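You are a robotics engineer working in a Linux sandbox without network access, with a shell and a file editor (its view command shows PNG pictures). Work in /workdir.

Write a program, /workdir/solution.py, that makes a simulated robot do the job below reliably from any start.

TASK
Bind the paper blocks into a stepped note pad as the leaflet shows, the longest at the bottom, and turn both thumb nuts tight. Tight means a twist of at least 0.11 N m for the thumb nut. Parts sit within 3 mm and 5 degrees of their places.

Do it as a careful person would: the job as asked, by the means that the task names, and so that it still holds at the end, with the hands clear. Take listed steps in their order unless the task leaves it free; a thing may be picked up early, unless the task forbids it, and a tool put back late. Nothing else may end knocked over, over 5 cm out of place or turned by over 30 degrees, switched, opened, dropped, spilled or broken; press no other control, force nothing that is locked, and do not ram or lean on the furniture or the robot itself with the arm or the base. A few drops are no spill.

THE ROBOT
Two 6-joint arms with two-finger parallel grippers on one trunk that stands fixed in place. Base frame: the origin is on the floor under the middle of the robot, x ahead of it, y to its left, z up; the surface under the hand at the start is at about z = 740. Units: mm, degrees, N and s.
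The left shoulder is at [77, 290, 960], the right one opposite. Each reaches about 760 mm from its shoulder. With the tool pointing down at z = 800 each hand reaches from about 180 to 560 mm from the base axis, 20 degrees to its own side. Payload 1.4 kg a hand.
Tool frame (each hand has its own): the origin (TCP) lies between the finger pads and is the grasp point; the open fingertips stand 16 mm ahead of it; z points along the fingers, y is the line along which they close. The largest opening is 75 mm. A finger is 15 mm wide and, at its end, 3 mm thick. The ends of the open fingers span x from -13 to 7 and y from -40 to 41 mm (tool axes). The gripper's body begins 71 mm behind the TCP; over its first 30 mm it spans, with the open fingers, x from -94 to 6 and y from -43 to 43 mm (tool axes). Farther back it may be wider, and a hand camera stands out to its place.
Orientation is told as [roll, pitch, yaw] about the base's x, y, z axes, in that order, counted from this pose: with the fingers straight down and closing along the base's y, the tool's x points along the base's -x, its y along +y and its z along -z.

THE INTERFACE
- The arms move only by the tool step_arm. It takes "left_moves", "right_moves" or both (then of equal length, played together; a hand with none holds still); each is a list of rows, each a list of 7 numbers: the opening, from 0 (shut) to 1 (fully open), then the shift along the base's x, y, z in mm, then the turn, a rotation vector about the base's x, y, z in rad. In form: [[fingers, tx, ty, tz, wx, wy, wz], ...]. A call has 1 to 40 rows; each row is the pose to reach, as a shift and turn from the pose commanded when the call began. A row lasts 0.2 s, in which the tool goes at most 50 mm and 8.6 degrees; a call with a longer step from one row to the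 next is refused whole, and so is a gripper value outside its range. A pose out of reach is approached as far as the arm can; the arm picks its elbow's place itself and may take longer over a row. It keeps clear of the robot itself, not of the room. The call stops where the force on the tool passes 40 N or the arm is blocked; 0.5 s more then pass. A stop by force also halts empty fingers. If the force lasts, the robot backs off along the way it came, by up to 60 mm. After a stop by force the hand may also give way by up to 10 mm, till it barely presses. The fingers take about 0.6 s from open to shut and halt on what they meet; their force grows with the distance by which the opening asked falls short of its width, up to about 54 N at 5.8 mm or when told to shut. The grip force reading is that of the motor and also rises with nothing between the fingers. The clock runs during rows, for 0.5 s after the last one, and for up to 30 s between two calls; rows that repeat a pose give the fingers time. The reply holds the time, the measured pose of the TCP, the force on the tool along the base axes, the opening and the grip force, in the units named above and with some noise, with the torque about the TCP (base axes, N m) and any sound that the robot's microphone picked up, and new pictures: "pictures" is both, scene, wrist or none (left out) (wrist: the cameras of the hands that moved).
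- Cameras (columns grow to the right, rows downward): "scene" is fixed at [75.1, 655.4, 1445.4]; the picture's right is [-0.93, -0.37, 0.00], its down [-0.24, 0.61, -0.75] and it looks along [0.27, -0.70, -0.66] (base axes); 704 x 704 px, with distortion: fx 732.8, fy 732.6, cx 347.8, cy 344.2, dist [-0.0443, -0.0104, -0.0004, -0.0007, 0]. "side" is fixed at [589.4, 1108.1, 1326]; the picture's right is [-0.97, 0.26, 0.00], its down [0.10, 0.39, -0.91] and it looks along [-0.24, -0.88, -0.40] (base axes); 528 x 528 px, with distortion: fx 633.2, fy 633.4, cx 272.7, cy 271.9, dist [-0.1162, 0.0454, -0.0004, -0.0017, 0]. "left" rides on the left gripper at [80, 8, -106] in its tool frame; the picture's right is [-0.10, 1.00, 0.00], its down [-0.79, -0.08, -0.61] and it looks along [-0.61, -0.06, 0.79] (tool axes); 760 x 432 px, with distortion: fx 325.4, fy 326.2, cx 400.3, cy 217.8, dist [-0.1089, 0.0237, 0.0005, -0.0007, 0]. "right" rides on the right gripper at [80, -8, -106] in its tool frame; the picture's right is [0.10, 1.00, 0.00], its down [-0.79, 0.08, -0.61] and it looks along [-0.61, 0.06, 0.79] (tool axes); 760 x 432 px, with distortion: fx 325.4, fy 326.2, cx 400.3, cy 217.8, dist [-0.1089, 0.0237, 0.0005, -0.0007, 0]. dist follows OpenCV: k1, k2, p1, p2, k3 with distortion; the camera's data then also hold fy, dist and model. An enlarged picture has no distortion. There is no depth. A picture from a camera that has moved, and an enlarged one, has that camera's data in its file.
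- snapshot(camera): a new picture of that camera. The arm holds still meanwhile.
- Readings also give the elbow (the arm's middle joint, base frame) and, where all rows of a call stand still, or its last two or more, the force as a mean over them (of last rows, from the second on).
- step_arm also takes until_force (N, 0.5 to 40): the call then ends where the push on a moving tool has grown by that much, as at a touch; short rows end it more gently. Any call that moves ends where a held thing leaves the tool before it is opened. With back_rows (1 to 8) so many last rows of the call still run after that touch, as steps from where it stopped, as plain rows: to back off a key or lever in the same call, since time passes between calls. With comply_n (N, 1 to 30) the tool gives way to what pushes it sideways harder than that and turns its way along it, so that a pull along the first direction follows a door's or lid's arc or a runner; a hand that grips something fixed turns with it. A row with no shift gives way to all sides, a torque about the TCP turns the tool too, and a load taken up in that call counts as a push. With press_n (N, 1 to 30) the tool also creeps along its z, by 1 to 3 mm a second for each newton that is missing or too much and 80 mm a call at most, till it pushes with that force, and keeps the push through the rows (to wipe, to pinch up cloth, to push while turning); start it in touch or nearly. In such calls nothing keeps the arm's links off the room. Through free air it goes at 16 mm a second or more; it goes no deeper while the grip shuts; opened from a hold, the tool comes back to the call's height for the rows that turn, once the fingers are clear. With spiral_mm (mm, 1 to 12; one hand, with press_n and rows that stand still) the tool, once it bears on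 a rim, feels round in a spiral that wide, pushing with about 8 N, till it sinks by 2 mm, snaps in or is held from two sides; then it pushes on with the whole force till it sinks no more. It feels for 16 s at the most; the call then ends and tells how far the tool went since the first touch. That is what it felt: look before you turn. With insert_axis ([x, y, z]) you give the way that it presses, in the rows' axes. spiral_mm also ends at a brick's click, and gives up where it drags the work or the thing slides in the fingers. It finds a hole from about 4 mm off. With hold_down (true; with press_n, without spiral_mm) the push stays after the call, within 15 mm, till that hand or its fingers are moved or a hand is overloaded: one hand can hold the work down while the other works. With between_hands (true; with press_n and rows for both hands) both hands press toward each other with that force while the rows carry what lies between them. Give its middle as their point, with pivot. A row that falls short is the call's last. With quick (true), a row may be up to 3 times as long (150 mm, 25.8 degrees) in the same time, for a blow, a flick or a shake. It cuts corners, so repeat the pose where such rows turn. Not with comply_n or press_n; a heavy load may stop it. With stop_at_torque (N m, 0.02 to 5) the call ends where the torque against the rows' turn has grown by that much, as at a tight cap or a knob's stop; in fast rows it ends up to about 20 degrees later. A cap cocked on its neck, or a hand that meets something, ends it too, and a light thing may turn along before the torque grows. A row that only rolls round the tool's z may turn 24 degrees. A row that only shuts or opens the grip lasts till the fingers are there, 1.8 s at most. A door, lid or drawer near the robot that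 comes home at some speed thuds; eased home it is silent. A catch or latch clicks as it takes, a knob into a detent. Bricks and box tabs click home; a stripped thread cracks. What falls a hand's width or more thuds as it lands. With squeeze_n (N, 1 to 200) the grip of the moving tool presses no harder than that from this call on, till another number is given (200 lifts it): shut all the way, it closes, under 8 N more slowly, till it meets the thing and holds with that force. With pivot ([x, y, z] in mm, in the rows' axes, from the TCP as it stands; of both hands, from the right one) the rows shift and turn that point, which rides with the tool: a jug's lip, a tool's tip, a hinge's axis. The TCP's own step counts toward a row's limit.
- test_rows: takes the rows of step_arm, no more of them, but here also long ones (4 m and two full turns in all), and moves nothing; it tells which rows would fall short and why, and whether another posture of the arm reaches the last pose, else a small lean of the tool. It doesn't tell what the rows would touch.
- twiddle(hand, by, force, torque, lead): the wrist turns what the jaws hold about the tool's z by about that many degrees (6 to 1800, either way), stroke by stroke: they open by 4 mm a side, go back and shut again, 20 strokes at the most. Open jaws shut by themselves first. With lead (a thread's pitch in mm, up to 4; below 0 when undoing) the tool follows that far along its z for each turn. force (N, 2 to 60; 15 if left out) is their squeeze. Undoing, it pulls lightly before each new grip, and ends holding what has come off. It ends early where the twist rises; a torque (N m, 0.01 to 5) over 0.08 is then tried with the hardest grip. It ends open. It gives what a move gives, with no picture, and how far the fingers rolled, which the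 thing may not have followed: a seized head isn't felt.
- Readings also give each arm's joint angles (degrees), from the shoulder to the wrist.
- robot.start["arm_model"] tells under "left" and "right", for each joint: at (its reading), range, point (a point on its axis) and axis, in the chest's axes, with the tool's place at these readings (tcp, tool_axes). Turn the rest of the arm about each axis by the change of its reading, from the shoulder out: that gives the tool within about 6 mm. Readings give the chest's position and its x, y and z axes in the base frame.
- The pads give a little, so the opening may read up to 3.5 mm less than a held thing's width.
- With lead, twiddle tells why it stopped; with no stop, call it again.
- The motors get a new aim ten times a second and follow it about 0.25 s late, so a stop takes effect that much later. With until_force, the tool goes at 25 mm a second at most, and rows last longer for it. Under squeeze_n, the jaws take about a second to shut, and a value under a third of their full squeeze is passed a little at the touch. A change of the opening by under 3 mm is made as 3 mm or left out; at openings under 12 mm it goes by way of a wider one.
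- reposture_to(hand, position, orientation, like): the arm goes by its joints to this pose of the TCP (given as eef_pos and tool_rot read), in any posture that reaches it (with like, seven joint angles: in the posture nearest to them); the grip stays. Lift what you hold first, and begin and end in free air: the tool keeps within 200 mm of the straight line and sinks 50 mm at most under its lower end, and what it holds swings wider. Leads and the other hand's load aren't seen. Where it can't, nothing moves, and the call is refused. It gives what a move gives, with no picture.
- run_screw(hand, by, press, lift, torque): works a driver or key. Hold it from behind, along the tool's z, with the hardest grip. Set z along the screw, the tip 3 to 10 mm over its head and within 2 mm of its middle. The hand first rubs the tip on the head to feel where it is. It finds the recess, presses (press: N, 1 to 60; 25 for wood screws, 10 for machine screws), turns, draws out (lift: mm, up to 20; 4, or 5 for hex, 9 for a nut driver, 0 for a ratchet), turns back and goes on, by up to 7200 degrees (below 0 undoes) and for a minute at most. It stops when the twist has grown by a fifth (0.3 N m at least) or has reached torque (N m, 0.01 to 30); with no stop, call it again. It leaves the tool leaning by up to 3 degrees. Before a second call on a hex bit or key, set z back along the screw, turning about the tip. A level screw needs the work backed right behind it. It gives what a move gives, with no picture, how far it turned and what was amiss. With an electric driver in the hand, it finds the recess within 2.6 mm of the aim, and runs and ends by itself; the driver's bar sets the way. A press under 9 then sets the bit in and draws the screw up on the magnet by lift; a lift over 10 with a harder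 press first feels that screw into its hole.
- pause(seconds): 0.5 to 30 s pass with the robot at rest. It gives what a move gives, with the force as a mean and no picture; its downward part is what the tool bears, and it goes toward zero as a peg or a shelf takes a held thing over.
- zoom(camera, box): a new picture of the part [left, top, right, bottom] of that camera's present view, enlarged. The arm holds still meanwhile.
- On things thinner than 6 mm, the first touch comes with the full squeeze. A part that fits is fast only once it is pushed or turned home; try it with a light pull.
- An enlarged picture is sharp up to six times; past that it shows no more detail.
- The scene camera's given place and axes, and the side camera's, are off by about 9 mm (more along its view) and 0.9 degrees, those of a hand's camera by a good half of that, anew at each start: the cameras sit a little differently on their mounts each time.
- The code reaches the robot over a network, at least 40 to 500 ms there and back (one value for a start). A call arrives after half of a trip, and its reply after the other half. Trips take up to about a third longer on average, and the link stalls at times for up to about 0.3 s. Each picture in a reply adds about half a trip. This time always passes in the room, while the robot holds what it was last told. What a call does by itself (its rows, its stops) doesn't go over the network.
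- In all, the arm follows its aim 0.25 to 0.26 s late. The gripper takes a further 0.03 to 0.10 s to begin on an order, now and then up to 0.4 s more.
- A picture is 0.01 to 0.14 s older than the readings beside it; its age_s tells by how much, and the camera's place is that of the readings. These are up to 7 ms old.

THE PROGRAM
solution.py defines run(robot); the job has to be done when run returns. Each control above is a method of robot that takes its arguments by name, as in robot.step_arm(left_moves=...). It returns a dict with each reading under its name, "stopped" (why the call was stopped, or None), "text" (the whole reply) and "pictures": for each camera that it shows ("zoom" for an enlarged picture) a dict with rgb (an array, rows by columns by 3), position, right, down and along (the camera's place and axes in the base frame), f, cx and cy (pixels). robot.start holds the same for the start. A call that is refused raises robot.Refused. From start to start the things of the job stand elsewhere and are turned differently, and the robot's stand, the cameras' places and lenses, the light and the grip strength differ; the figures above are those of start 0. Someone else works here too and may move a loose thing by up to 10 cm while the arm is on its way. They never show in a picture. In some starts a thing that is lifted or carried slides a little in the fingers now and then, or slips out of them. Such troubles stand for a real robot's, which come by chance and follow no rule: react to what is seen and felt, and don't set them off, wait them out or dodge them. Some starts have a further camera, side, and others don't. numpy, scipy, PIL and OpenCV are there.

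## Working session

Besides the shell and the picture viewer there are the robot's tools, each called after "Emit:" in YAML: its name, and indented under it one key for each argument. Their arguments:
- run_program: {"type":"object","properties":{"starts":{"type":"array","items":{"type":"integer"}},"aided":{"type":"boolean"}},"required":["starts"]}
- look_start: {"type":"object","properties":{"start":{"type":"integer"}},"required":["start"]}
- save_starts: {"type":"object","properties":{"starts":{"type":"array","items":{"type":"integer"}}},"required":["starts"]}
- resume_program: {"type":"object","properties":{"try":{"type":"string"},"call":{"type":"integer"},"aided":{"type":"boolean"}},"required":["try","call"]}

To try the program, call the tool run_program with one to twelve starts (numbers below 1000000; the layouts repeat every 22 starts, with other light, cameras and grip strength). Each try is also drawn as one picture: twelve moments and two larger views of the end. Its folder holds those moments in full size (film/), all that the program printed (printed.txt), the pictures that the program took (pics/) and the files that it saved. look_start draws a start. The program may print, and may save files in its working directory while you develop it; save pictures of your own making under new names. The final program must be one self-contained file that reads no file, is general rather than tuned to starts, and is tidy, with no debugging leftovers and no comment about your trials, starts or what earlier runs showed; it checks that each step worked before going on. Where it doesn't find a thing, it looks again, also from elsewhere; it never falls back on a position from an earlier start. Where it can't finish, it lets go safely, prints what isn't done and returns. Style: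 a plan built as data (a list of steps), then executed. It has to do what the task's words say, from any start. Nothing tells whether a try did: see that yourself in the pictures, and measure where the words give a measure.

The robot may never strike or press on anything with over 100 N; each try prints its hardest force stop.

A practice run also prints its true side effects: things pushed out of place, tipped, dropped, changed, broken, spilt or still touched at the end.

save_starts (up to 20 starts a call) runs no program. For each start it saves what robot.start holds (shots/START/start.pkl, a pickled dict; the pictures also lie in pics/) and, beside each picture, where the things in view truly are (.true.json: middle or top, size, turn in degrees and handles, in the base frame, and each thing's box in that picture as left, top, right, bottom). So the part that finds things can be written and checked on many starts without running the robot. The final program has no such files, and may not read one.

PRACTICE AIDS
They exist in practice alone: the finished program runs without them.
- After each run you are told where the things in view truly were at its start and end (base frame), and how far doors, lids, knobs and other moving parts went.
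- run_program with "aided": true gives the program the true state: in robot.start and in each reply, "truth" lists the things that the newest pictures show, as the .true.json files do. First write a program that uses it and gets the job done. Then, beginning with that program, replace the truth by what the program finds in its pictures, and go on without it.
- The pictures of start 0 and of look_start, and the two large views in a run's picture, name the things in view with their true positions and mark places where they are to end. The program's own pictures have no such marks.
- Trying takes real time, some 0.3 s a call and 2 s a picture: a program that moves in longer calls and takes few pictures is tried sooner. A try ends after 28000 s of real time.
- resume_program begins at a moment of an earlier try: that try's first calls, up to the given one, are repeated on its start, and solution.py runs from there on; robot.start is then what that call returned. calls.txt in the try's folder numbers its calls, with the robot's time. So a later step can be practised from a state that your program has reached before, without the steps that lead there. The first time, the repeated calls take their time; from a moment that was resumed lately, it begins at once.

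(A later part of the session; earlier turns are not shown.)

```bash
cd /workdir; cat src/a_geom.py src/b_arm.py
```

```text
from itertools import islice, product

import cv2
import numpy as np
from scipy import fft
from scipy.optimize import minimize
from scipy.spatial.transform import Rotation

# ---------------------------------------------------------------- geometry

X, Y, Z = np.eye(3)
DOWN = np.diag([-1.0, 1.0, -1.0])           # tool axes at roll = pitch = yaw = 0
inv, norm, rad = np.linalg.inv, np.linalg.norm, np.radians


def rot(vector):
    return cv2.Rodrigues(np.asarray(vector, float))[0]


def rotvec(matrix):
    return Rotation.from_matrix(matrix).as_rotvec()


def frame(axes=np.eye(3), origin=(0, 0, 0)):
    pose = np.eye(4)
    pose[:3, :3], pose[:3, 3] = axes, origin
    return pose


def flat(origin, yaw=0.0):
    return frame(rot(Z * rad(yaw)), origin)


def tool(origin, yaw=0.0, tilt=0.0):
    """Tool pose with the fingers leaning forward by tilt about their closing line."""
    return frame(rot(Z * rad(yaw)) @ rot(-Y * rad(tilt)) @ DOWN, origin)


def twist(x):
    return frame(rot(x[3:6]), x[:3])


def shifted(pose, shift):
    return frame(origin=shift) @ pose


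def apply(pose, points):
    return np.asarray(points, float) @ pose[:3, :3].T + pose[:3, 3]


def spread_out(poses, points):
    """The points under each of the poses."""
    return points @ poses[:, :3, :3].transpose(0, 2, 1) + poses[:, None, :3, 3]


def scattered(pose, steps):
    """The pose moved by each of the steps."""
    poses = np.tile(pose, (len(steps), 1, 1))
    poses[:, :3, :3] = Rotation.from_rotvec(steps[:, 3:]).as_matrix() @ pose[:3, :3]
    poses[:, :3, 3] += steps[:, :3]
    return poses


def grid(*ranges):
    return np.stack(np.meshgrid(*ranges, indexing="ij"), -1).reshape(-1, len(ranges)).astype(float)


def batches(poses):
    return np.array_split(np.array(poses), len(poses) // 500 + 1)


def offset(goal, pose):
    """Shift and rotation vector, in the outer axes, that take pose to goal."""
    return np.r_[goal[:3, 3] - pose[:3, 3], rotvec(goal[:3, :3] @ pose[:3, :3].T)]


def moved(pose, step):
    return frame(rot(step[3:]) @ pose[:3, :3], pose[:3, 3] + step[:3])


def yaw_of(pose):
    """Heading of a pose's y axis from the outer y axis, in degrees."""
    return np.degrees(np.arctan2(-pose[0, 1], pose[1, 1]))


def lean_of(pose):
    return np.degrees(np.arccos(np.clip(pose[2, 2], -1, 1)))


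def wrap(angle, period=360.0):
    return (angle + period / 2) % period - period / 2


# ---------------------------------------------------------------- arms

DECK_FRONT, DECK_TOP = 197, 872         # a hand's camera must keep before or above these, in the base frame
LEAST_BEND = 24                         # an elbow that is bent less than this counts as stretched
CLEAR_HEIGHT = 85                       # a hand whose TCP is this high passes over the posts and all else


class Trouble(Exception):
    """A step did not work."""


class Arm:
    """One arm, moved in the job frame.

    The readings are off by joint offsets, sag and backlash; a Kalman filter learns these from the
    pictures. Friction makes each joint trail its aim, so the aim is set ahead the way the joint goes;
    a second filter learns by how much.
    """
    JOINTS = [0, 1, 3, 4, 5, 6]
    OFFSET, SAG, BASE, FLANGE, BACKLASH, DRIFT = (slice(6 * k, 6 * k + 6) for k in range(6))
    SPREAD = np.r_[[2.0] * 6, [1.0] * 6, [12.0] * 3, [0.015] * 3, [2.0] * 3, [0.008] * 3, [0.08] * 6, [0.06] * 6]

    def __init__(self, robot, name):
        start, model = robot.start, robot.start["arm_model"][name]
        chest = frame(np.array(start["chest axes"]).T, start["chest position"])
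        self.robot, self.name, self.to_job = robot, name, np.eye(4)
        self.way = 1 if name == "left" else -1
        self.rest = np.array(model["at"])[self.JOINTS]
        self.low, self.high = np.array(model["range"])[self.JOINTS].T
        self.points = apply(chest, np.array(model["point"])[self.JOINTS])
        self.axes = np.array(model["axis"])[self.JOINTS] @ chest[:3, :3].T
        self.axes /= norm(self.axes, axis=1)[:, None]
        self.tip = chest @ frame(rot(rotvec(np.array(model["tool_axes"]).T)), model["tcp"])
        self.errors, self.doubt = np.zeros(len(self.SPREAD)), np.diag(self.SPREAD ** 2)
        self.errors[self.BACKLASH][0] = 0.1
        self.side = np.zeros(6)                     # the way each joint last went, -1 to 1
        self.bias, self.friction = np.zeros(6), np.array([0.12, 0.5, 0.2, 0.22, 0.2, 0.18])
        self.lag_doubt = np.diag(np.r_[[4.0] * 3, [0.01] * 3, 0.3 * self.friction] ** 2)
        self.motors = np.array(start[name + "_joint angles"])[self.JOINTS]
        self.read(start)
        self.command, self.grip = self.read_pose, 1.0
        self.mount = inv(self.read_pose) @ camera_pose(start["pictures"][name])
        self.read_mount = self.mount.copy()

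    def chain(self, angles, pose=np.eye(4)):
        axes, points = np.empty((6, 3)), np.empty((6, 3))
        for k in range(6):
            axes[k], points[k] = pose[:3, :3] @ self.axes[k], apply(pose, self.points[k])
            turn = rot(self.axes[k] * rad(angles[k] - self.rest[k]))
            pose = pose @ frame(turn, self.points[k] - turn @ self.points[k])
        pose = pose @ self.tip
        return pose, rad(np.c_[np.cross(axes, pose[:3, 3] - points), axes].T)

    def loads(self, angles):
        """Roughly how hard the hand's weight turns each joint."""
        pose, jacobian = self.chain(angles)
        return -np.degrees(jacobian[2] + np.cross(jacobian[3:].T, pose[:3, :3] @ (-44, 0, -110))[:, 2]) / 200

    def model(self, angles):
        """True tool pose in the job frame at these link angles, and its Jacobian."""
        e = self.errors
        true = angles + e[self.OFFSET] + e[self.SAG] * self.loads(angles) + e[self.DRIFT]
        pose, jacobian = self.chain(true, self.to_job @ twist(e[self.BASE]))
        return pose @ twist(e[self.FLANGE]), jacobian

    def solve(self, goal, angles=None, model=None, margin=1.5):
        """Joint angles for a pose, and by how much they miss it."""
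        angles = (self.angles if angles is None else angles).copy()
        weight = np.array([1, 1, 1, 200, 200, 200])
        for _ in range(25):
            pose, jacobian = (model or self.model)(angles)
            miss, jacobian = offset(goal, pose) * weight, jacobian * weight[:, None]
            if norm(miss) < 0.02:
                break
            step = np.linalg.solve(jacobian.T @ jacobian + 0.03 * min(norm(miss), 20) * np.eye(6), jacobian.T @ miss)
            new = np.clip(angles + step / max(1, abs(step).max() / 20), self.low + margin, self.high - margin)
            if abs(new - angles).max() < 0.002:
                break
            angles = new
        return angles, norm(miss)

    @property
    def angles(self):
        return self.motors - self.errors[self.BACKLASH] * self.side

    @property
    def pose(self):
        return self.model(self.angles)[0]

    def clears_deck(self, angles):
        """Whether the camera keeps off the deck that the arms stand on."""
        x, _, z = apply(self.chain(angles)[0], self.read_mount[:3, 3])
        return x > DECK_FRONT or z > DECK_TOP

    def heading_to(self, point):
        """The heading from the shoulder to a point."""
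        x, y, _ = point - apply(self.to_job, self.points[0])
        return np.degrees(np.arctan2(y, x))

    def read(self, reply):
        self.reply = reply
        turn = Rotation.from_euler("xyz", reply[self.name + "_tool_rot"], degrees=True).as_matrix()
        self.opening = reply[self.name + "_opening"]
        self.note(frame(turn @ DOWN, reply[self.name + "_eef_pos"]), np.array(reply[self.name + "_joint angles"])[self.JOINTS])

    def note(self, read_pose, guess):
        """Take in where the motors put the tool; guess: their angles, roughly."""
        self.read_pose = read_pose
        motors = self.solve(read_pose, guess, self.chain, margin=-5)[0]
        keep = np.ones(len(self.SPREAD))
        keep[self.DRIFT] = np.exp(-0.02 - norm(motors - self.motors) / 25)
        self.errors *= keep
        self.doubt = self.doubt * np.outer(keep, keep) + np.diag((1 - keep ** 2) * self.SPREAD ** 2)
        self.motors = motors

    def sensitivity(self):
        """How the tool's pose depends on the errors."""
        pose, jacobian = self.model(self.angles)
        base, turn = self.to_job, pose[:3, :3]
        swing = np.c_[np.cross(base[:3, :3].T, pose[:3, 3] - base[:3, 3]), base[:3, :3].T].T
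        return np.c_[jacobian, jacobian * self.loads(self.angles), np.r_[base[:3, :3], np.zeros((3, 3))], swing,
                     np.kron(np.eye(2), turn), -jacobian * self.side, jacobian]

    def learn(self, pose, spread):
        """Take in a measured tool pose with its covariance."""
        first = self.errors.copy()
        for _ in range(3):
            slope = self.sensitivity()
            gain = self.doubt @ slope.T @ inv(slope @ self.doubt @ slope.T + spread)
            self.errors = first + gain @ (offset(pose, self.pose) + slope @ (self.errors - first))
        self.doubt -= gain @ slope @ self.doubt
        self.doubt = (self.doubt + self.doubt.T) / 2

    def play(self, path, grip=None, free=True, hold=0, **options):
        """Run through joint angles, one set a row. free: nothing but friction holds the arm back."""
        self.grip = self.grip if grip is None else grip / 75
        start = last = self.angles
        aim, commands = self.motors, [self.command]
        for angles in path:
            going = abs(angles - last) > 0.01
            self.side = np.where(going, np.sign(angles - last), self.side)
            aim = np.where(going, angles + (self.friction + self.errors[self.BACKLASH]) * self.side, aim)
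            last, begin = np.where(going, angles, last), commands[-1]
            step = offset(moved(self.chain(aim)[0], self.bias), begin)
            count = int(max(norm(step[:3]) / 49, np.degrees(norm(step[3:])) / 8.4)) + 1
            commands += [moved(begin, step * (k + 1) / count) for k in range(count)]
        commands += commands[-1:] * hold
        for first in range(1, len(commands), 40):
            rows = [[self.grip, *map(float, offset(pose, self.command))] for pose in commands[first:first + 40]]
            self.read(self.robot.step_arm(**{self.name + "_moves": rows}, pictures="none", **options))
            self.command = commands[first + len(rows) - 1]
            stopped = self.reply["stopped"] or next((told for key, told in self.reply.items() if "out of reach" in key), None)
            if stopped:
                self.command = moved(self.read_pose, self.bias)
                return stopped
        if free:
            self.learn_lag(last + self.errors[self.BACKLASH] * self.side, last - start)
        return None

    def learn_lag(self, wanted, change):
        """Learn from where the motors came to rest how far the command must lead them."""
        pose, jacobian = self.chain(wanted)
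        slid = abs(change) > 0.1
        slope = np.c_[np.eye(6), jacobian * self.side * slid]
        self.lag_doubt[:6, :6] += (0.02 + norm(change) / 60) * np.diag([0.6, 0.6, 1.5] + [0.002] * 3) ** 2
        noise = np.diag([0.8, 0.8, 1.2] + [0.002] * 3) ** 2 + jacobian * np.where(slid, 0.003, 1.0) @ jacobian.T
        gain = self.lag_doubt @ slope.T @ inv(slope @ self.lag_doubt @ slope.T + noise)
        step = gain @ offset(pose, self.read_pose)
        self.bias, self.friction = self.bias + step[:6], np.clip(self.friction + step[6:], 0.03, 1.5)
        self.lag_doubt -= gain @ slope @ self.lag_doubt

    def fingers(self, opening, pictures="none", **options):
        """Open or shut the fingers, with the arm at rest."""
        self.grip = opening / 75
        self.read(self.robot.step_arm(**{self.name + "_moves": [[self.grip] + [0.0] * 6] * 3}, pictures=pictures, **options))

    def settle(self):
        """Wait till the arm has stopped swaying."""
        for _ in range(4):
            before = self.read_pose
            self.read(self.robot.pause(seconds=0.5))
            if norm((self.read_pose - before)[:3, 3]) < 0.3:
                return

    def glide(self, point, target, dive=0.8, step=0.6, **options):
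        """Lower a point that rides with the tool to a target, tipping the tool's nose down by dive degrees.

        The tipping keeps shoulder, elbow and wrist all sliding one way, which makes the move repeatable.
        """
        path, angles, begin = [], self.angles, apply(self.pose, point)
        count = int(norm(target - begin) / step) + 1
        for part in np.arange(1, count + 1) / count:
            for _ in range(2):
                pose, jacobian = self.model(angles)
                lever = jacobian[:3, :4] + np.cross(jacobian[3:, :4].T, pose[:3, :3] @ point).T
                miss = np.r_[begin + part * (target - begin) - apply(pose, point), part * dive - (angles - self.angles)[1:4].sum()]
                angles = angles + np.r_[np.linalg.solve(np.r_[lever, [[0, 1, 1, 1]]], miss), 0, 0]
            path.append(angles)
        if abs(angles - self.angles)[0] * norm(lever[:, 0]) < 0.25:
            path = [np.r_[self.angles[0], angles[1:]] for angles in path]
        return self.play(path, hold=1, comply_n=30, **options)

    def nose_up(self, goal, point, degrees):
        """The goal, tipped back about a point of the tool so that glides bring it level."""
        axis = self.model(self.solve(goal)[0])[1][3:, 1]
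        centre = apply(goal, point)
        return frame(origin=centre) @ frame(rot(-axis / norm(axis) * rad(degrees))) @ frame(origin=-centre) @ goal

    def line(self, goals, step=40.0, turn=7.0):
        """Joint angles along straight lines through the goals, slowing toward the end."""
        path, pose, angles = [], self.pose, self.angles
        for index, goal in enumerate(goals):
            change = offset(goal, pose)
            count = int(np.ceil(max(norm(change[:3]) / step, np.degrees(norm(change[3:])) / turn, 1e-3)))
            parts = list(np.arange(1, count + 1) / count)
            if index == len(goals) - 1:
                size = max(norm(change[:3]), 300 * norm(change[3:]), 1e-3)
                parts[-1:] = [1 - left / size for left in (8, 2.5, 0.7) if left < 0.6 * size / count] + [1]
            for part in parts:
                angles, miss = self.solve(moved(pose, change * part), angles)
                if miss > (4.0 if part == 1 and index == len(goals) - 1 else 15.0):
                    raise Trouble(f"the {self.name} hand cannot reach there")
                path.append(angles)
            pose = goal
        return path

    def go(self, *goals, step=40.0, turn=7.0, **options):
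        """Move through the goals. Returns why the move was stopped, if it was."""
        return self.play(self.line(goals, step, turn), **options)

    def lifted(self, pose):
        """The pose, raised till the hand passes over the work and its camera over the deck, and drawn in to within reach."""
        x, _, z = apply(self.chain(self.solve(pose, self.rest)[0])[0], self.read_mount[:3, 3])
        pose = shifted(pose, Z * max(CLEAR_HEIGHT - pose[2, 3], DECK_TOP + 15 - z - max(x - DECK_FRONT - 30, 0), 0))
        for _ in range(10):
            if self.solve(pose, self.rest)[0][2] > LEAST_BEND - 4:
                break
            pose = shifted(pose, rot(Z * rad(self.heading_to(pose[:3, 3]))) @ X * -5)
        return pose

    def route(self, goal):
        """Poses that lead up, straight across, turning the way the joints can, and down to the goal."""
        start, end = self.lifted(self.pose), self.lifted(goal)
        first, last = self.solve(start)[0], self.solve(end, self.rest)[0]
        count = int(max(abs(last - first).max() / 40, norm((end - start)[:3, 3]) / 80)) + 1
        across = [self.lifted(frame(self.model(first + part * (last - first))[0][:3, :3], (start + part * (end - start))[:3, 3]))
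                  for part in np.arange(1, count) / count]
        rise, drop = ([high] if low[2, 3] < high[2, 3] else [] for low, high in ((self.pose, start), (goal, end)))
        return rise + across + drop + [goal]
```

```bash
cd /workdir; cat src/c_view.py src/d_jig.py src/e_hand.py
```

```text
# ---------------------------------------------------------------- pictures

WHITE = (-0.14, 0.24)       # tints are counted from that of the racks' wood
SHADE = (0.10, -0.13)       # what a shadow adds to a tint


def camera_pose(shot):
    return frame(rot(rotvec(np.array([shot["right"], shot["down"], shot["along"]]).T)), shot["position"])


class View:
    """A picture with its lens and its camera's pose in the job frame."""

    def __init__(self, shot, pose, cast=(0, 0)):
        self.rgb, self.pose, self.cast = shot["rgb"], pose, cast
        self.focal = np.array([shot["f"], shot.get("fy", shot["f"])], float)
        self.centre = np.array([shot["cx"], shot["cy"]], float)
        self.dist = np.array(shot.get("dist", np.zeros(5)), float)
        self.image = cv2.GaussianBlur(self.rgb.astype(np.float32), (0, 0), 0.7)
        self.free = np.ones(self.rgb.shape[:2], np.uint8)       # zero where the hand is in the way
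        self.free[:3] = self.free[-3:] = self.free[:, :3] = self.free[:, -3:] = 0
        self.fields = {}

    def project(self, points, pose=None):
        pose = self.pose if pose is None else pose
        local = (np.asarray(points, float) - pose[:3, 3]) @ pose[:3, :3]
        depth = np.maximum(local[..., 2], 1e-3)
        x, y = local[..., 0] / depth, local[..., 1] / depth
        k1, k2, p1, p2, k3 = self.dist
        r2 = np.minimum(x * x + y * y, 3.0)
        gain = 1 + r2 * (k1 + r2 * (k2 + r2 * k3))
        bent = np.stack([x * gain + 2 * p1 * x * y + p2 * (r2 + 2 * x * x),
                         y * gain + p1 * (r2 + 2 * y * y) + 2 * p2 * x * y], -1)
        return np.clip(bent * self.focal + self.centre, -2e4, 2e4)

    def sample(self, pixels, image=None, method=cv2.INTER_LINEAR):
        shape = pixels.shape[:-1]
        grid = pixels.reshape(shape[0], -1, 2).astype(np.float32)
        values = cv2.remap(self.image if image is None else image, grid, None, method)
        return values.reshape(shape + values.shape[2:])

    def shows(self, pixels):
        return self.sample(pixels, self.free, cv2.INTER_NEAREST) > 0

    def directions(self, blur):
        """For each pixel, the direction across the edges near it (as a doubled angle) times their clearness."""
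        if blur not in self.fields:
            logs = np.log(self.image + 20)
            dx, dy = (cv2.Sobel(logs, -1, k, 1 - k, scale=1 / 8) for k in (1, 0))
            field = np.dstack([(dx * dx - dy * dy).sum(2), (2 * dx * dy).sum(2)])
            field *= (self.free / ((dx * dx + dy * dy).sum(2) + 0.05 ** 2))[..., None]
            self.fields[blur] = cv2.GaussianBlur(field, (0, 0), blur)
        return self.fields[blur]

    def tints(self):
        """For each pixel, the logs of red and of blue over green, less the camera's colour cast."""
        logs = np.log(self.image + 6)
        return logs[..., ::2] - logs[..., 1:2] - np.float32(self.cast)

    def likeness(self, tint):
        """For each pixel, how like this tint it is (0 to 1), be it under a sheen or in shade, and whether it is free."""
        if tint not in self.fields:
            away, sheen = self.tints() - np.float32(tint), 0.3 * np.subtract(WHITE, tint) + 1e-6
            miss = np.minimum(*(norm(away - np.clip(away @ way / (way @ way), 0, 1)[..., None] * way, axis=2)
                                for way in (sheen, np.array(SHADE))))
            like = np.exp(-0.5 * (miss / (0.06 + 0.06 * norm(tint))) ** 2)
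            self.fields[tint] = np.dstack([like * self.free, self.free]).astype(np.float32)
        return self.fields[tint]

    def cover(self, points, grow=5):
        """Leave out what lies behind the hull of these points."""
        ahead = (points - self.pose[:3, 3]) @ self.pose[:3, 2] > 5
        if ahead.sum() > 2:
            hull = cv2.convexHull(self.project(points[ahead]).astype(np.int32))
            cv2.fillConvexPoly(self.free, hull, 0)
            cv2.polylines(self.free, [hull], True, 0, 2 * grow)


# An edge is a row of: point, direction, kind.
STEP, RIDGE, DARK_LEFT = 0, 1, 2


def segment(a, b, spacing, kind=STEP, trim=1.0):
    a, b = np.array(a, float), np.array(b, float)
    length = norm(b - a)
    count = max(1, round(length / spacing))
    places = trim + (length - 2 * trim) * (np.arange(count) + 0.5) / count
    return np.c_[a + np.outer(places, b - a) / length, np.tile((b - a) / length, (count, 1)), np.full(count, kind)]


def ring(centre, radius, count):
    angle = (np.arange(count) + 0.5) * 2 * np.pi / count
    out = np.c_[np.cos(angle), np.sin(angle), np.zeros(count)]
    return np.c_[centre + radius * out, np.cross(Z, out), np.full(count, STEP)]


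def corners(box):
    return np.array([(x, y, z) for z in box[4:6] for x, y in
                     ((box[0], box[2]), (box[1], box[2]), (box[1], box[3]), (box[0], box[3]))], float)


def box_edges(box, spacing):
    c = corners(box)
    return np.vstack([segment(c[level + k], c[level + (k + 1) % 4], spacing) for level in (0, 4) for k in range(4)])


def flanks(centre, radius, low, high, eye, spacing):
    """The two outlines of an upright cylinder as seen from the eye."""
    toward = np.r_[eye[:2] - centre[:2], 0]
    lean = min(radius / norm(toward), 0.9)
    toward /= norm(toward)
    places = [np.r_[centre[:2], 0] + radius * (lean * toward + way * np.sqrt(1 - lean ** 2) * np.cross(Z, toward))
              for way in (1, -1)]
    return np.vstack([segment(place + Z * low, place + Z * high, spacing, trim=0.3) for place in places])


def hidden(points, eye, boxes):
    boxes = np.array(boxes, float).reshape(-1, 6)
    sight = eye - points
    sight = np.where(abs(sight) < 1e-6, 1e-6, sight)[:, None]
    a, b = (boxes[:, 0::2] + 0.15 - points[:, None]) / sight, (boxes[:, 1::2] - 0.15 - points[:, None]) / sight
    enter, leave = np.minimum(a, b).max(2), np.maximum(a, b).min(2)
    return ((enter < leave) & (leave > 0) & (enter < 1)).any(1)


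def edge_peaks(view, edges, camera, reach):
    """Across each edge: where the picture changes most, and how clearly."""
    at = view.project(edges[:, :3], camera)
    along = view.project(edges[:, :3] + 0.1 * edges[:, 3:6], camera) - at
    along /= norm(along, axis=1)[:, None] + 1e-9
    across, steps = np.c_[-along[:, 1], along[:, 0]], np.arange(-reach - 2, reach + 2.01, 0.5)
    line = at[:, None] + steps[None, :, None] * across[:, None]
    colour = sum(view.sample(line + k * along[:, None], method=cv2.INTER_CUBIC) for k in (-1.5, 0, 1.5)) / 3
    grey = colour.mean(2)
    level = cv2.blur(grey, (17, 1))[:, 4:-4] + 20
    change = colour[:, 5:-3] - colour[:, 3:-5]
    before, here, after = grey[:, :-8], grey[:, 4:-4], grey[:, 8:]
    ridge = 0.9 * (2 * here - before - after) * (here > np.maximum(before, after))
    kind = edges[:, 6:7]
    response = np.where(kind == STEP, norm(change, axis=2), np.where(kind == RIDGE, ridge, -1.7 * change.mean(2)))
    a, b, c = response[:, :-2], response[:, 1:-1], response[:, 2:]
    peak = (b > a) & (b >= c)
    places = steps[5:-5] + 0.25 * (a - c) / np.where(peak, a - 2 * b + c, -1) * peak
    contrast = b / level[:, 1:-1]
    return at, across, places, peak * (contrast > 0.03) * contrast ** 2 / (contrast ** 2 + 0.08 ** 2)


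def fit_edges(sights, pose, prior, widths, expected=None):
    """Fit a body's pose to its edges in some views.

    sights: pairs of a view and the edges (in the body's frame) to look for in it; prior: covariance
    of the pose about the expected one, in the body's frame; widths: search widths in pixels, wide
    to narrow. Returns the pose, the information gained, and the share of edges that were found.
    """
    expected, trust = pose if expected is None else expected, inv(prior)
    probes = np.array([0.1, 0.1, 0.1, 0.001, 0.001, 0.001])
    for width in widths:
        found = []
        for view, edges in sights:
            camera = inv(pose) @ view.pose
            edges = edges[view.shows(view.project(edges[:, :3], camera))]
            if len(edges):
                at, across, places, weights = edge_peaks(view, edges, camera, int(2.5 * width) + 2)
                slope = [((view.project(edges[:, :3], inv(twist(probe)) @ camera) - at) * across).sum(1)
                         for probe in np.diag(probes)]
                found.append((np.array(slope).T / probes, places, weights))
        if not found:
            return expected, np.zeros((6, 6)), 0.0
        slope, places, weights = map(np.vstack, zip(*found))
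        away, change = offset(inv(expected) @ pose, np.eye(4)), np.zeros(6)
        for _ in range(6):
            pull = weights * np.exp(-0.5 * ((places - (slope @ change)[:, None]) / width) ** 2)
            mass = pull.sum(1)
            target, sure = (pull * places).sum(1) / (mass + 1e-9), mass / (mass + 0.15)
            scaled = slope.T * sure / (2 * width) ** 2
            change = np.linalg.solve(scaled @ slope + trust, scaled @ target - trust @ away)
        pose = pose @ twist(change)
    return pose, scaled @ slope, float(np.mean(sure * (abs(target - slope @ change) < width)))


def edge_scores(view, edges, poses, blur):
    """How well the edges lie along the picture's own edges, for a body at each of many poses."""
    scores, field = [], view.directions(blur)
    for batch in batches(poses):
        at, ahead = (view.project(spread_out(batch, edges[:, :3] + step * edges[:, 3:6])) for step in (0, 0.1))
        dx, dy = np.moveaxis(ahead - at, -1, 0)
        seen = view.sample(at, field)
        scores.append(((seen[..., 0] * (dy * dy - dx * dx) - seen[..., 1] * 2 * dx * dy) / (dx * dx + dy * dy + 1e-12)).mean(1))
    return np.concatenate(scores)


def carried(pose):
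    """Matrix that turns a small twist in this pose's own frame into one about the outer origin."""
    turn = pose[:3, :3]
    return np.block([[turn, np.cross(pose[:3, 3], turn.T).T], [np.zeros((3, 3)), turn]])


def spread_of(shift, turn):
    """Covariance of a pose from standard deviations in mm and degrees."""
    return np.diag(np.r_[np.broadcast_to(shift, 3), rad(np.broadcast_to(turn, 3))] ** 2)


# ---------------------------------------------------------------- the gripper as its own camera sees it

FINGER = np.array([(-47.9, 0.2, -45), (-27.0, 0.2, -15), (-20.0, 0.2, 0), (-5.7, 0.2, 16), (5.2, 0.2, 16),
                   (5.2, 3.0, 16), (4.8, 6.6, -2.9), (4.6, 8.2, -10.8), (3.9, 23.1, -45)])
FINGER_ROOT = np.array([(5, 0, -72), (5, 26, -55), (5, 12, -72), (-60, 0, -60)])
PALM = (-94, 6, -45, 45, -72, -57)


def finger(points, opening, way):
    return (points + Y * opening / 2) * (1, way, 1)


def finger_edges(opening):
    outlines = [finger(FINGER, opening, way)[::way] for way in (1, -1)]
    return np.vstack([segment(a, b, 1.2, DARK_LEFT, 0.6) for line in outlines for a, b in zip(line, line[1:])])


def cover_hand(view, pose, opening):
    for way in (1, -1):
        for points in (FINGER[1:-1], np.r_[FINGER[[0, 1, -2, -1]], FINGER_ROOT, [(5, 0, -12)]]):
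            view.cover(apply(pose, finger(points, opening, way)), 4)
    view.cover(apply(pose, corners(PALM)))


# ---------------------------------------------------------------- the jig
# Job frame: origin on the table under the middle of the back board, x toward the posts, z up.

TABLE_HEIGHT = 740
MAT, MAT_TOP, TABLE_FRONT = (-183, 106, -330, 330), 0.85, -203
RACK, RACK_TOP, RAIL_TOP, RAILS = (-143, 80, 68, 304), 4, 14, (72, 19, -74, -89, -128)
LEAFLET_FOOT, LEAFLET_HALF, LEAFLET_LEAN, WALL = 101.5, 210, rad(27), -488
BOARD = (-72, 72, -30, 30, 0, 8)
POST_X, POST_Y, POST_TOP, POST_RADIUS = 59, 20, 46, 2.4


def jig_boxes():
    boxes = [BOARD]
    for way in (1, -1):
        span = sorted((way * RACK[2], way * RACK[3]))
        boxes += [(*RACK[:2], *span, 0, RACK_TOP)] + [(x - 3, x + 3, *span, RACK_TOP, RAIL_TOP) for x in RAILS]
        boxes += [(-40, 40, *sorted((way * 30.4, way * 41.5)), 0, 7.6), (*sorted((way * 72.4, way * 83.5)), -20, 20, 0, 7.6)]
    return boxes


def jig_lines():
    outline = corners((*MAT, MAT_TOP, MAT_TOP))[:4]
    lines = [box_edges(box, 4 if abs(box[2]) < 60 else 8) for box in JIG_BOXES]
    lines += [segment(outline[k - 1], outline[k], 8) for k in range(4)]
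    lines += [segment((TABLE_FRONT, -400, 0), (TABLE_FRONT, 400, 0), 10)]
    lines += [segment((x, -315, MAT_TOP), (x, 315, MAT_TOP), 6, RIDGE) for x in np.arange(-158.4, 93, 50)]
    lines += [segment((-167, y, MAT_TOP), (93, y, MAT_TOP), 6, RIDGE) for y in np.arange(-285.2, 315, 50)]
    lines = np.vstack(lines)
    return lines[(lines[:, 0] < LEAFLET_FOOT) | (abs(lines[:, 1]) > LEAFLET_HALF + 10)]


JIG_BOXES = jig_boxes()
JIG_LINES = jig_lines()
SURFACES = [(np.eye(4), box) for box in JIG_BOXES + [(*MAT, 0, MAT_TOP)]]
FIXTURES = SURFACES + [(np.eye(4), (POST_X - 3, POST_X + 3, y - 3, y + 3, 0, POST_TOP)) for y in (POST_Y, -POST_Y)]
PAD = [(np.eye(4), (-84, 84, -42, 42, 0, POST_TOP))]


def jig_edges(eye, things=()):
    """The jig's edges that the eye sees past the jig itself and past things, given as (pose, box)."""
    posts = [flanks(np.array([POST_X, y]), POST_RADIUS, 10, 39, eye, 3) for y in (POST_Y, -POST_Y)]
    edges = np.vstack([JIG_LINES] + posts)
    edges = edges[~hidden(edges[:, :3], eye, JIG_BOXES)]
    for pose, box in things:
        grown = np.array(box) + (-1.5, 1.5, -1.5, 1.5, -1, 1)
        edges = edges[~hidden(apply(inv(pose), edges[:, :3]), apply(inv(pose), eye), grown)]
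    return edges


def jig_pattern():
    """Points on the jig, each with whether it is wood (or paper) rather than dark mat."""
    x, y = (g.ravel() for g in np.meshgrid(np.arange(-198, 100, 7.0), np.arange(-343, 346, 7.0)))
    raised = np.any([(x > b[0]) & (x < b[1]) & (y > b[2]) & (y < b[3]) for b in JIG_BOXES], 0)
    wood = raised | (x < MAT[0]) | (abs(y) > MAT[3])
    keep = (x < 60) | (abs(y) < RACK[2])
    return np.c_[x, y, 6.0 * raised][keep], wood[keep] * 1.0


PATTERN, PATTERN_WOOD = jig_pattern()


def pattern_matcher(view, blur, stride=1):
    """A function that tells how well the pattern of wood and mat fits the view, for the jig at each of some poses."""
    colour = cv2.GaussianBlur(view.image, (0, 0), 1) + 8
    vivid = np.ptp(colour, axis=2) / colour.max(2)
    warm = np.maximum((colour[..., 0] - colour[..., 2]) / (colour[..., 0] + colour[..., 2]), vivid - 0.45)
    free = view.free.astype(np.float32)
    warm = cv2.GaussianBlur(warm.clip(-0.2, 0.25) * free, (0, 0), blur) / (cv2.GaussianBlur(free, (0, 0), blur) + 1e-3)
    layers, wood = np.dstack([warm, free]), PATTERN_WOOD[::stride]

    def match(poses):
        points = spread_out(poses, PATTERN[::stride])
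        value, seen = np.moveaxis(view.sample(view.project(points), layers), -1, 0)
        weight = seen / np.maximum(((points - view.pose[:3, 3]) ** 2).sum(2), 1)
        weight /= weight.sum(1, keepdims=True) + 1e-12
        a, b = (x - (weight * x).sum(1, keepdims=True) for x in (value, wood))
        ab, aa, bb = ((weight * x).sum(1) for x in (a * b, a * a, b * b))
        return ab / np.sqrt(aa * bb + 1e-9) * np.minimum(1, 2.5 * seen.mean(1))
    return lambda poses: np.concatenate([match(batch) for batch in batches(poses)])


def guess_jig(views, count=4):
    """The likeliest poses of the jig on the table, from views placed above the table's top."""
    poses = np.array([flat((x, y, 0), yaw) for x in range(340, 641, 20) for y in range(-420, 421, 20)
                      for yaw in range(-60, 61, 10)])
    matchers = [pattern_matcher(view, 5, 7) for view in views]
    scores, guesses = sum(np.maximum(match(poses), 0) ** 2 for match in matchers), []
    steps = np.array([flat((x, y, 0), yaw) for x in range(-15, 16, 5) for y in range(-15, 16, 5) for yaw in range(-8, 9, 2)])
    for _ in range(count):
        best = poses[np.argmax(scores)]
        scores[norm(poses[:, :3, 3] - best[:3, 3], axis=1) < 70] = -1
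        near = sum(np.maximum(match(best @ steps), 0) ** 2 for match in matchers)
        guesses.append((near.max(), best @ steps[np.argmax(near)]))
    LOG("jig", None, None, None, *[(round(g[0], 2), np.round(g[1][:2, 3]).tolist(), round(yaw_of(g[1]))) for g in guesses])
    return [pose for _, pose in sorted(guesses, key=lambda guess: -guess[0])]


def align_roughly(view):
    """The jig's pose that best fits its pattern in a view whose camera may be turned and shifted somewhat."""
    def nudged(pose, x):
        return view.pose @ twist(x) @ inv(view.pose) @ pose

    turns = rad(np.arange(-8, 8.1, 2))
    poses = [nudged(np.eye(4), np.r_[0, 0, 0, a, b, c]) for a in turns for b in turns for c in turns[1:-1]]
    best = poses[np.argmax(pattern_matcher(view, 5, 3)(poses))]
    scale = np.array([4, 4, 4, 0.012, 0.012, 0.012])
    for blur in (4, 2):
        match = pattern_matcher(view, blur)
        fit = minimize(lambda x: 2e-4 * x @ x - match([nudged(best, x * scale)])[0], np.zeros(6), method="Powell",
                       options=dict(xtol=0.05, ftol=1e-3))
        best = nudged(best, fit.x * scale)
    return best


# ---------------------------------------------------------------- an arm with its camera

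FOUND = 0.4          # share of a body's edges that must be seen


class Hand(Arm):
    """An arm that finds itself in the job frame with its own camera."""
    cast = (0, 0)           # the tint of the racks' wood in this camera
    part, hold, width = None, None, 75          # what it holds, that part's pose in the tool's frame, and how wide it is

    def holds(self):
        return -6.5 < self.opening - self.width < 4.5

    def play(self, path, *arguments, **options):
        stopped = super().play(path, *arguments, **options)
        LOG("stopped", None, None, None, stopped, self.opening, self.pose[:3, 3]) if stopped else None
        if self.part and not self.holds():
            raise Trouble(f"the {self.part.name} slipped out of the {self.name} hand")
        return stopped

    def move(self, *goals, **options):
        """Move through the goals, which nothing should stop."""
        stopped = self.go(*goals, **options)
        if stopped:
            raise Trouble(f"the {self.name} arm was stopped on its way: {stopped}")

    def let_go(self, rise=50):
        """Open the fingers and rise."""
        self.part = None
        self.fingers(open_for(self.width))
        self.move(shifted(self.pose, Z * rise))

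    def swing(self, grip, centre, to, **options):
        """Swing the tool, at this pose in a nut's frame, about the nut's axis to a heading."""
        now = to + wrap(yaw_of(self.pose @ inv(grip)) - to)
        headings = np.linspace(now, to, int(abs(to - now) / 7.5) + 2)[1:]
        return self.go(*[flat(centre, heading) @ grip for heading in headings], turn=8.0, **options)

    def view_of(self, shot):
        pose = self.pose
        view = View(shot, pose @ self.mount @ inv(self.read_pose @ self.read_mount) @ camera_pose(shot), self.cast)
        cover_hand(view, pose, self.opening)
        return view

    def snapshot(self):
        self.settle()
        shot = self.robot.snapshot(camera=self.name)["pictures"][self.name]
        LOG("  creep", None, None, None, offset(camera_pose(shot) @ inv(self.read_mount), self.read_pose))
        self.note(camera_pose(shot) @ inv(self.read_mount), self.motors)
        return shot

    def enlarge(self, view, points, margin=12):
        """An enlarged picture of where these points lie in the view."""
        pixels = view.project(points)
        size = np.array(view.rgb.shape[1::-1], float)
        middle = (pixels.min(0) + pixels.max(0)) / 2
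        half = size / 2 * np.clip(((np.ptp(pixels, axis=0) + 2 * margin) / size).max(), 1 / 6, 1)
        middle = np.clip(middle, half, size - half)
        box = [int(round(v)) for v in (*(middle - half), *(middle + half))]
        return self.robot.zoom(camera=self.name, box=box)["pictures"]["zoom"]

    def close_up(self, view, points, margin=12):
        """An enlarged view of these points, from where the hand still stands."""
        close = self.view_of(self.enlarge(view, points, margin))
        close.pose = view.pose @ inv(self.pose @ self.mount) @ close.pose
        return close

    def find_fingers(self):
        """Find how the camera sits on the hand, from the outline of the fingers. Returns whether it did."""
        self.fingers(75, pictures="wrist")
        shot = self.reply["pictures"][self.name]
        LOG("mount", None, None, None, self.read_mount[:3, 3], (inv(self.read_pose) @ camera_pose(shot))[:3, 3])
        self.read_mount = inv(self.read_pose) @ camera_pose(shot)
        view, edges = View(shot, self.read_mount), finger_edges(self.opening)
        grey = cv2.GaussianBlur(np.log(view.image.mean(2) + 10), (0, 0), 1.5)
        along = view.project(edges[:, :3] + 0.1 * edges[:, 3:6]) - view.project(edges[:, :3])
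        across = 2 * np.c_[-along[:, 1], along[:, 0]] / norm(along, axis=1)[:, None]

        def contrast(pose):
            at = view.project(edges[:, :3], pose)
            return np.clip(view.sample((at - across)[None], grey) - view.sample((at + across)[None], grey), -0.3, 0.5).mean()

        shifts = grid(range(-15, 16), range(-15, 16), range(-18, 19, 4))
        view.pose = max((self.read_mount @ frame(origin=shift) for shift in shifts), key=contrast)
        prior = carried(view.pose) @ spread_of((5, 5, 8), 0.5) @ carried(view.pose).T
        pose, _, _ = fit_edges([(view, edges)], np.eye(4), prior, (2, 1.5, 1, 0.7))
        close = self.enlarge(view, apply(pose, edges[edges[:, 2] > -20, :3]))
        close = View(close, view.pose @ inv(camera_pose(shot)) @ camera_pose(close))
        pose, _, share = fit_edges([(view, edges), (close, edges)], pose, prior, (2, 1.5, 1.5), np.eye(4))
        LOG("fingers", None, None, None, self.name, share)
        if share > 0.55:
            self.mount = inv(pose) @ view.pose
        return share > 0.55

    def find_cast(self, view):
        pixels = view.project(PATTERN[(PATTERN[:, 2] > 0) & (abs(PATTERN[:, 1]) > RACK[2])])
        self.cast = np.median(view.sample(pixels[None, view.shows(pixels)], view.tints())[0], 0) + view.cast

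    def locate(self, shots, things=(), rough=False):
        """Learn where the hand truly is from the jig in its pictures. Returns the views and the share of edges found."""
        views = [self.view_of(shot) for shot in shots]
        pose, slope = self.pose, self.sensitivity()
        to_job = carried(frame(origin=pose[:3, 3]))
        prior = to_job @ (4 * slope @ self.doubt @ slope.T + spread_of(1, 0.2)) @ to_job.T
        guess = align_roughly(views[0]) if rough else np.eye(4)
        edges = jig_edges(apply(inv(guess), views[0].pose[:3, 3]), things)
        widths = (4, 3, 2, 1.5, 1, 0.7, 0.7)
        fits = [fit_edges([(views[0], edges)], guess, prior, widths, np.eye(4))]
        if fits[0][2] < 0.55:
            fits += [fit_edges([(views[0], edges)], shifted(guess, 5 * way), 4 * prior, (6, 5) + widths, np.eye(4))
                     for way in (0 * X, X, -X, Y, -Y, Z, -Z)]
        seen, information, share = max(fits, key=lambda fit: fit[2])
        if len(views) > 1:
            seen, information, _ = fit_edges([(view, edges) for view in views], seen, prior, widths[3:], np.eye(4))
        if share > FOUND:
            self.learn(inv(seen) @ pose, inv(to_job.T @ information @ to_job + inv(spread_of(50, 20))) + spread_of(0.05, 0.02))
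            for view in views:
                view.pose = inv(seen) @ view.pose
        return views, share
```

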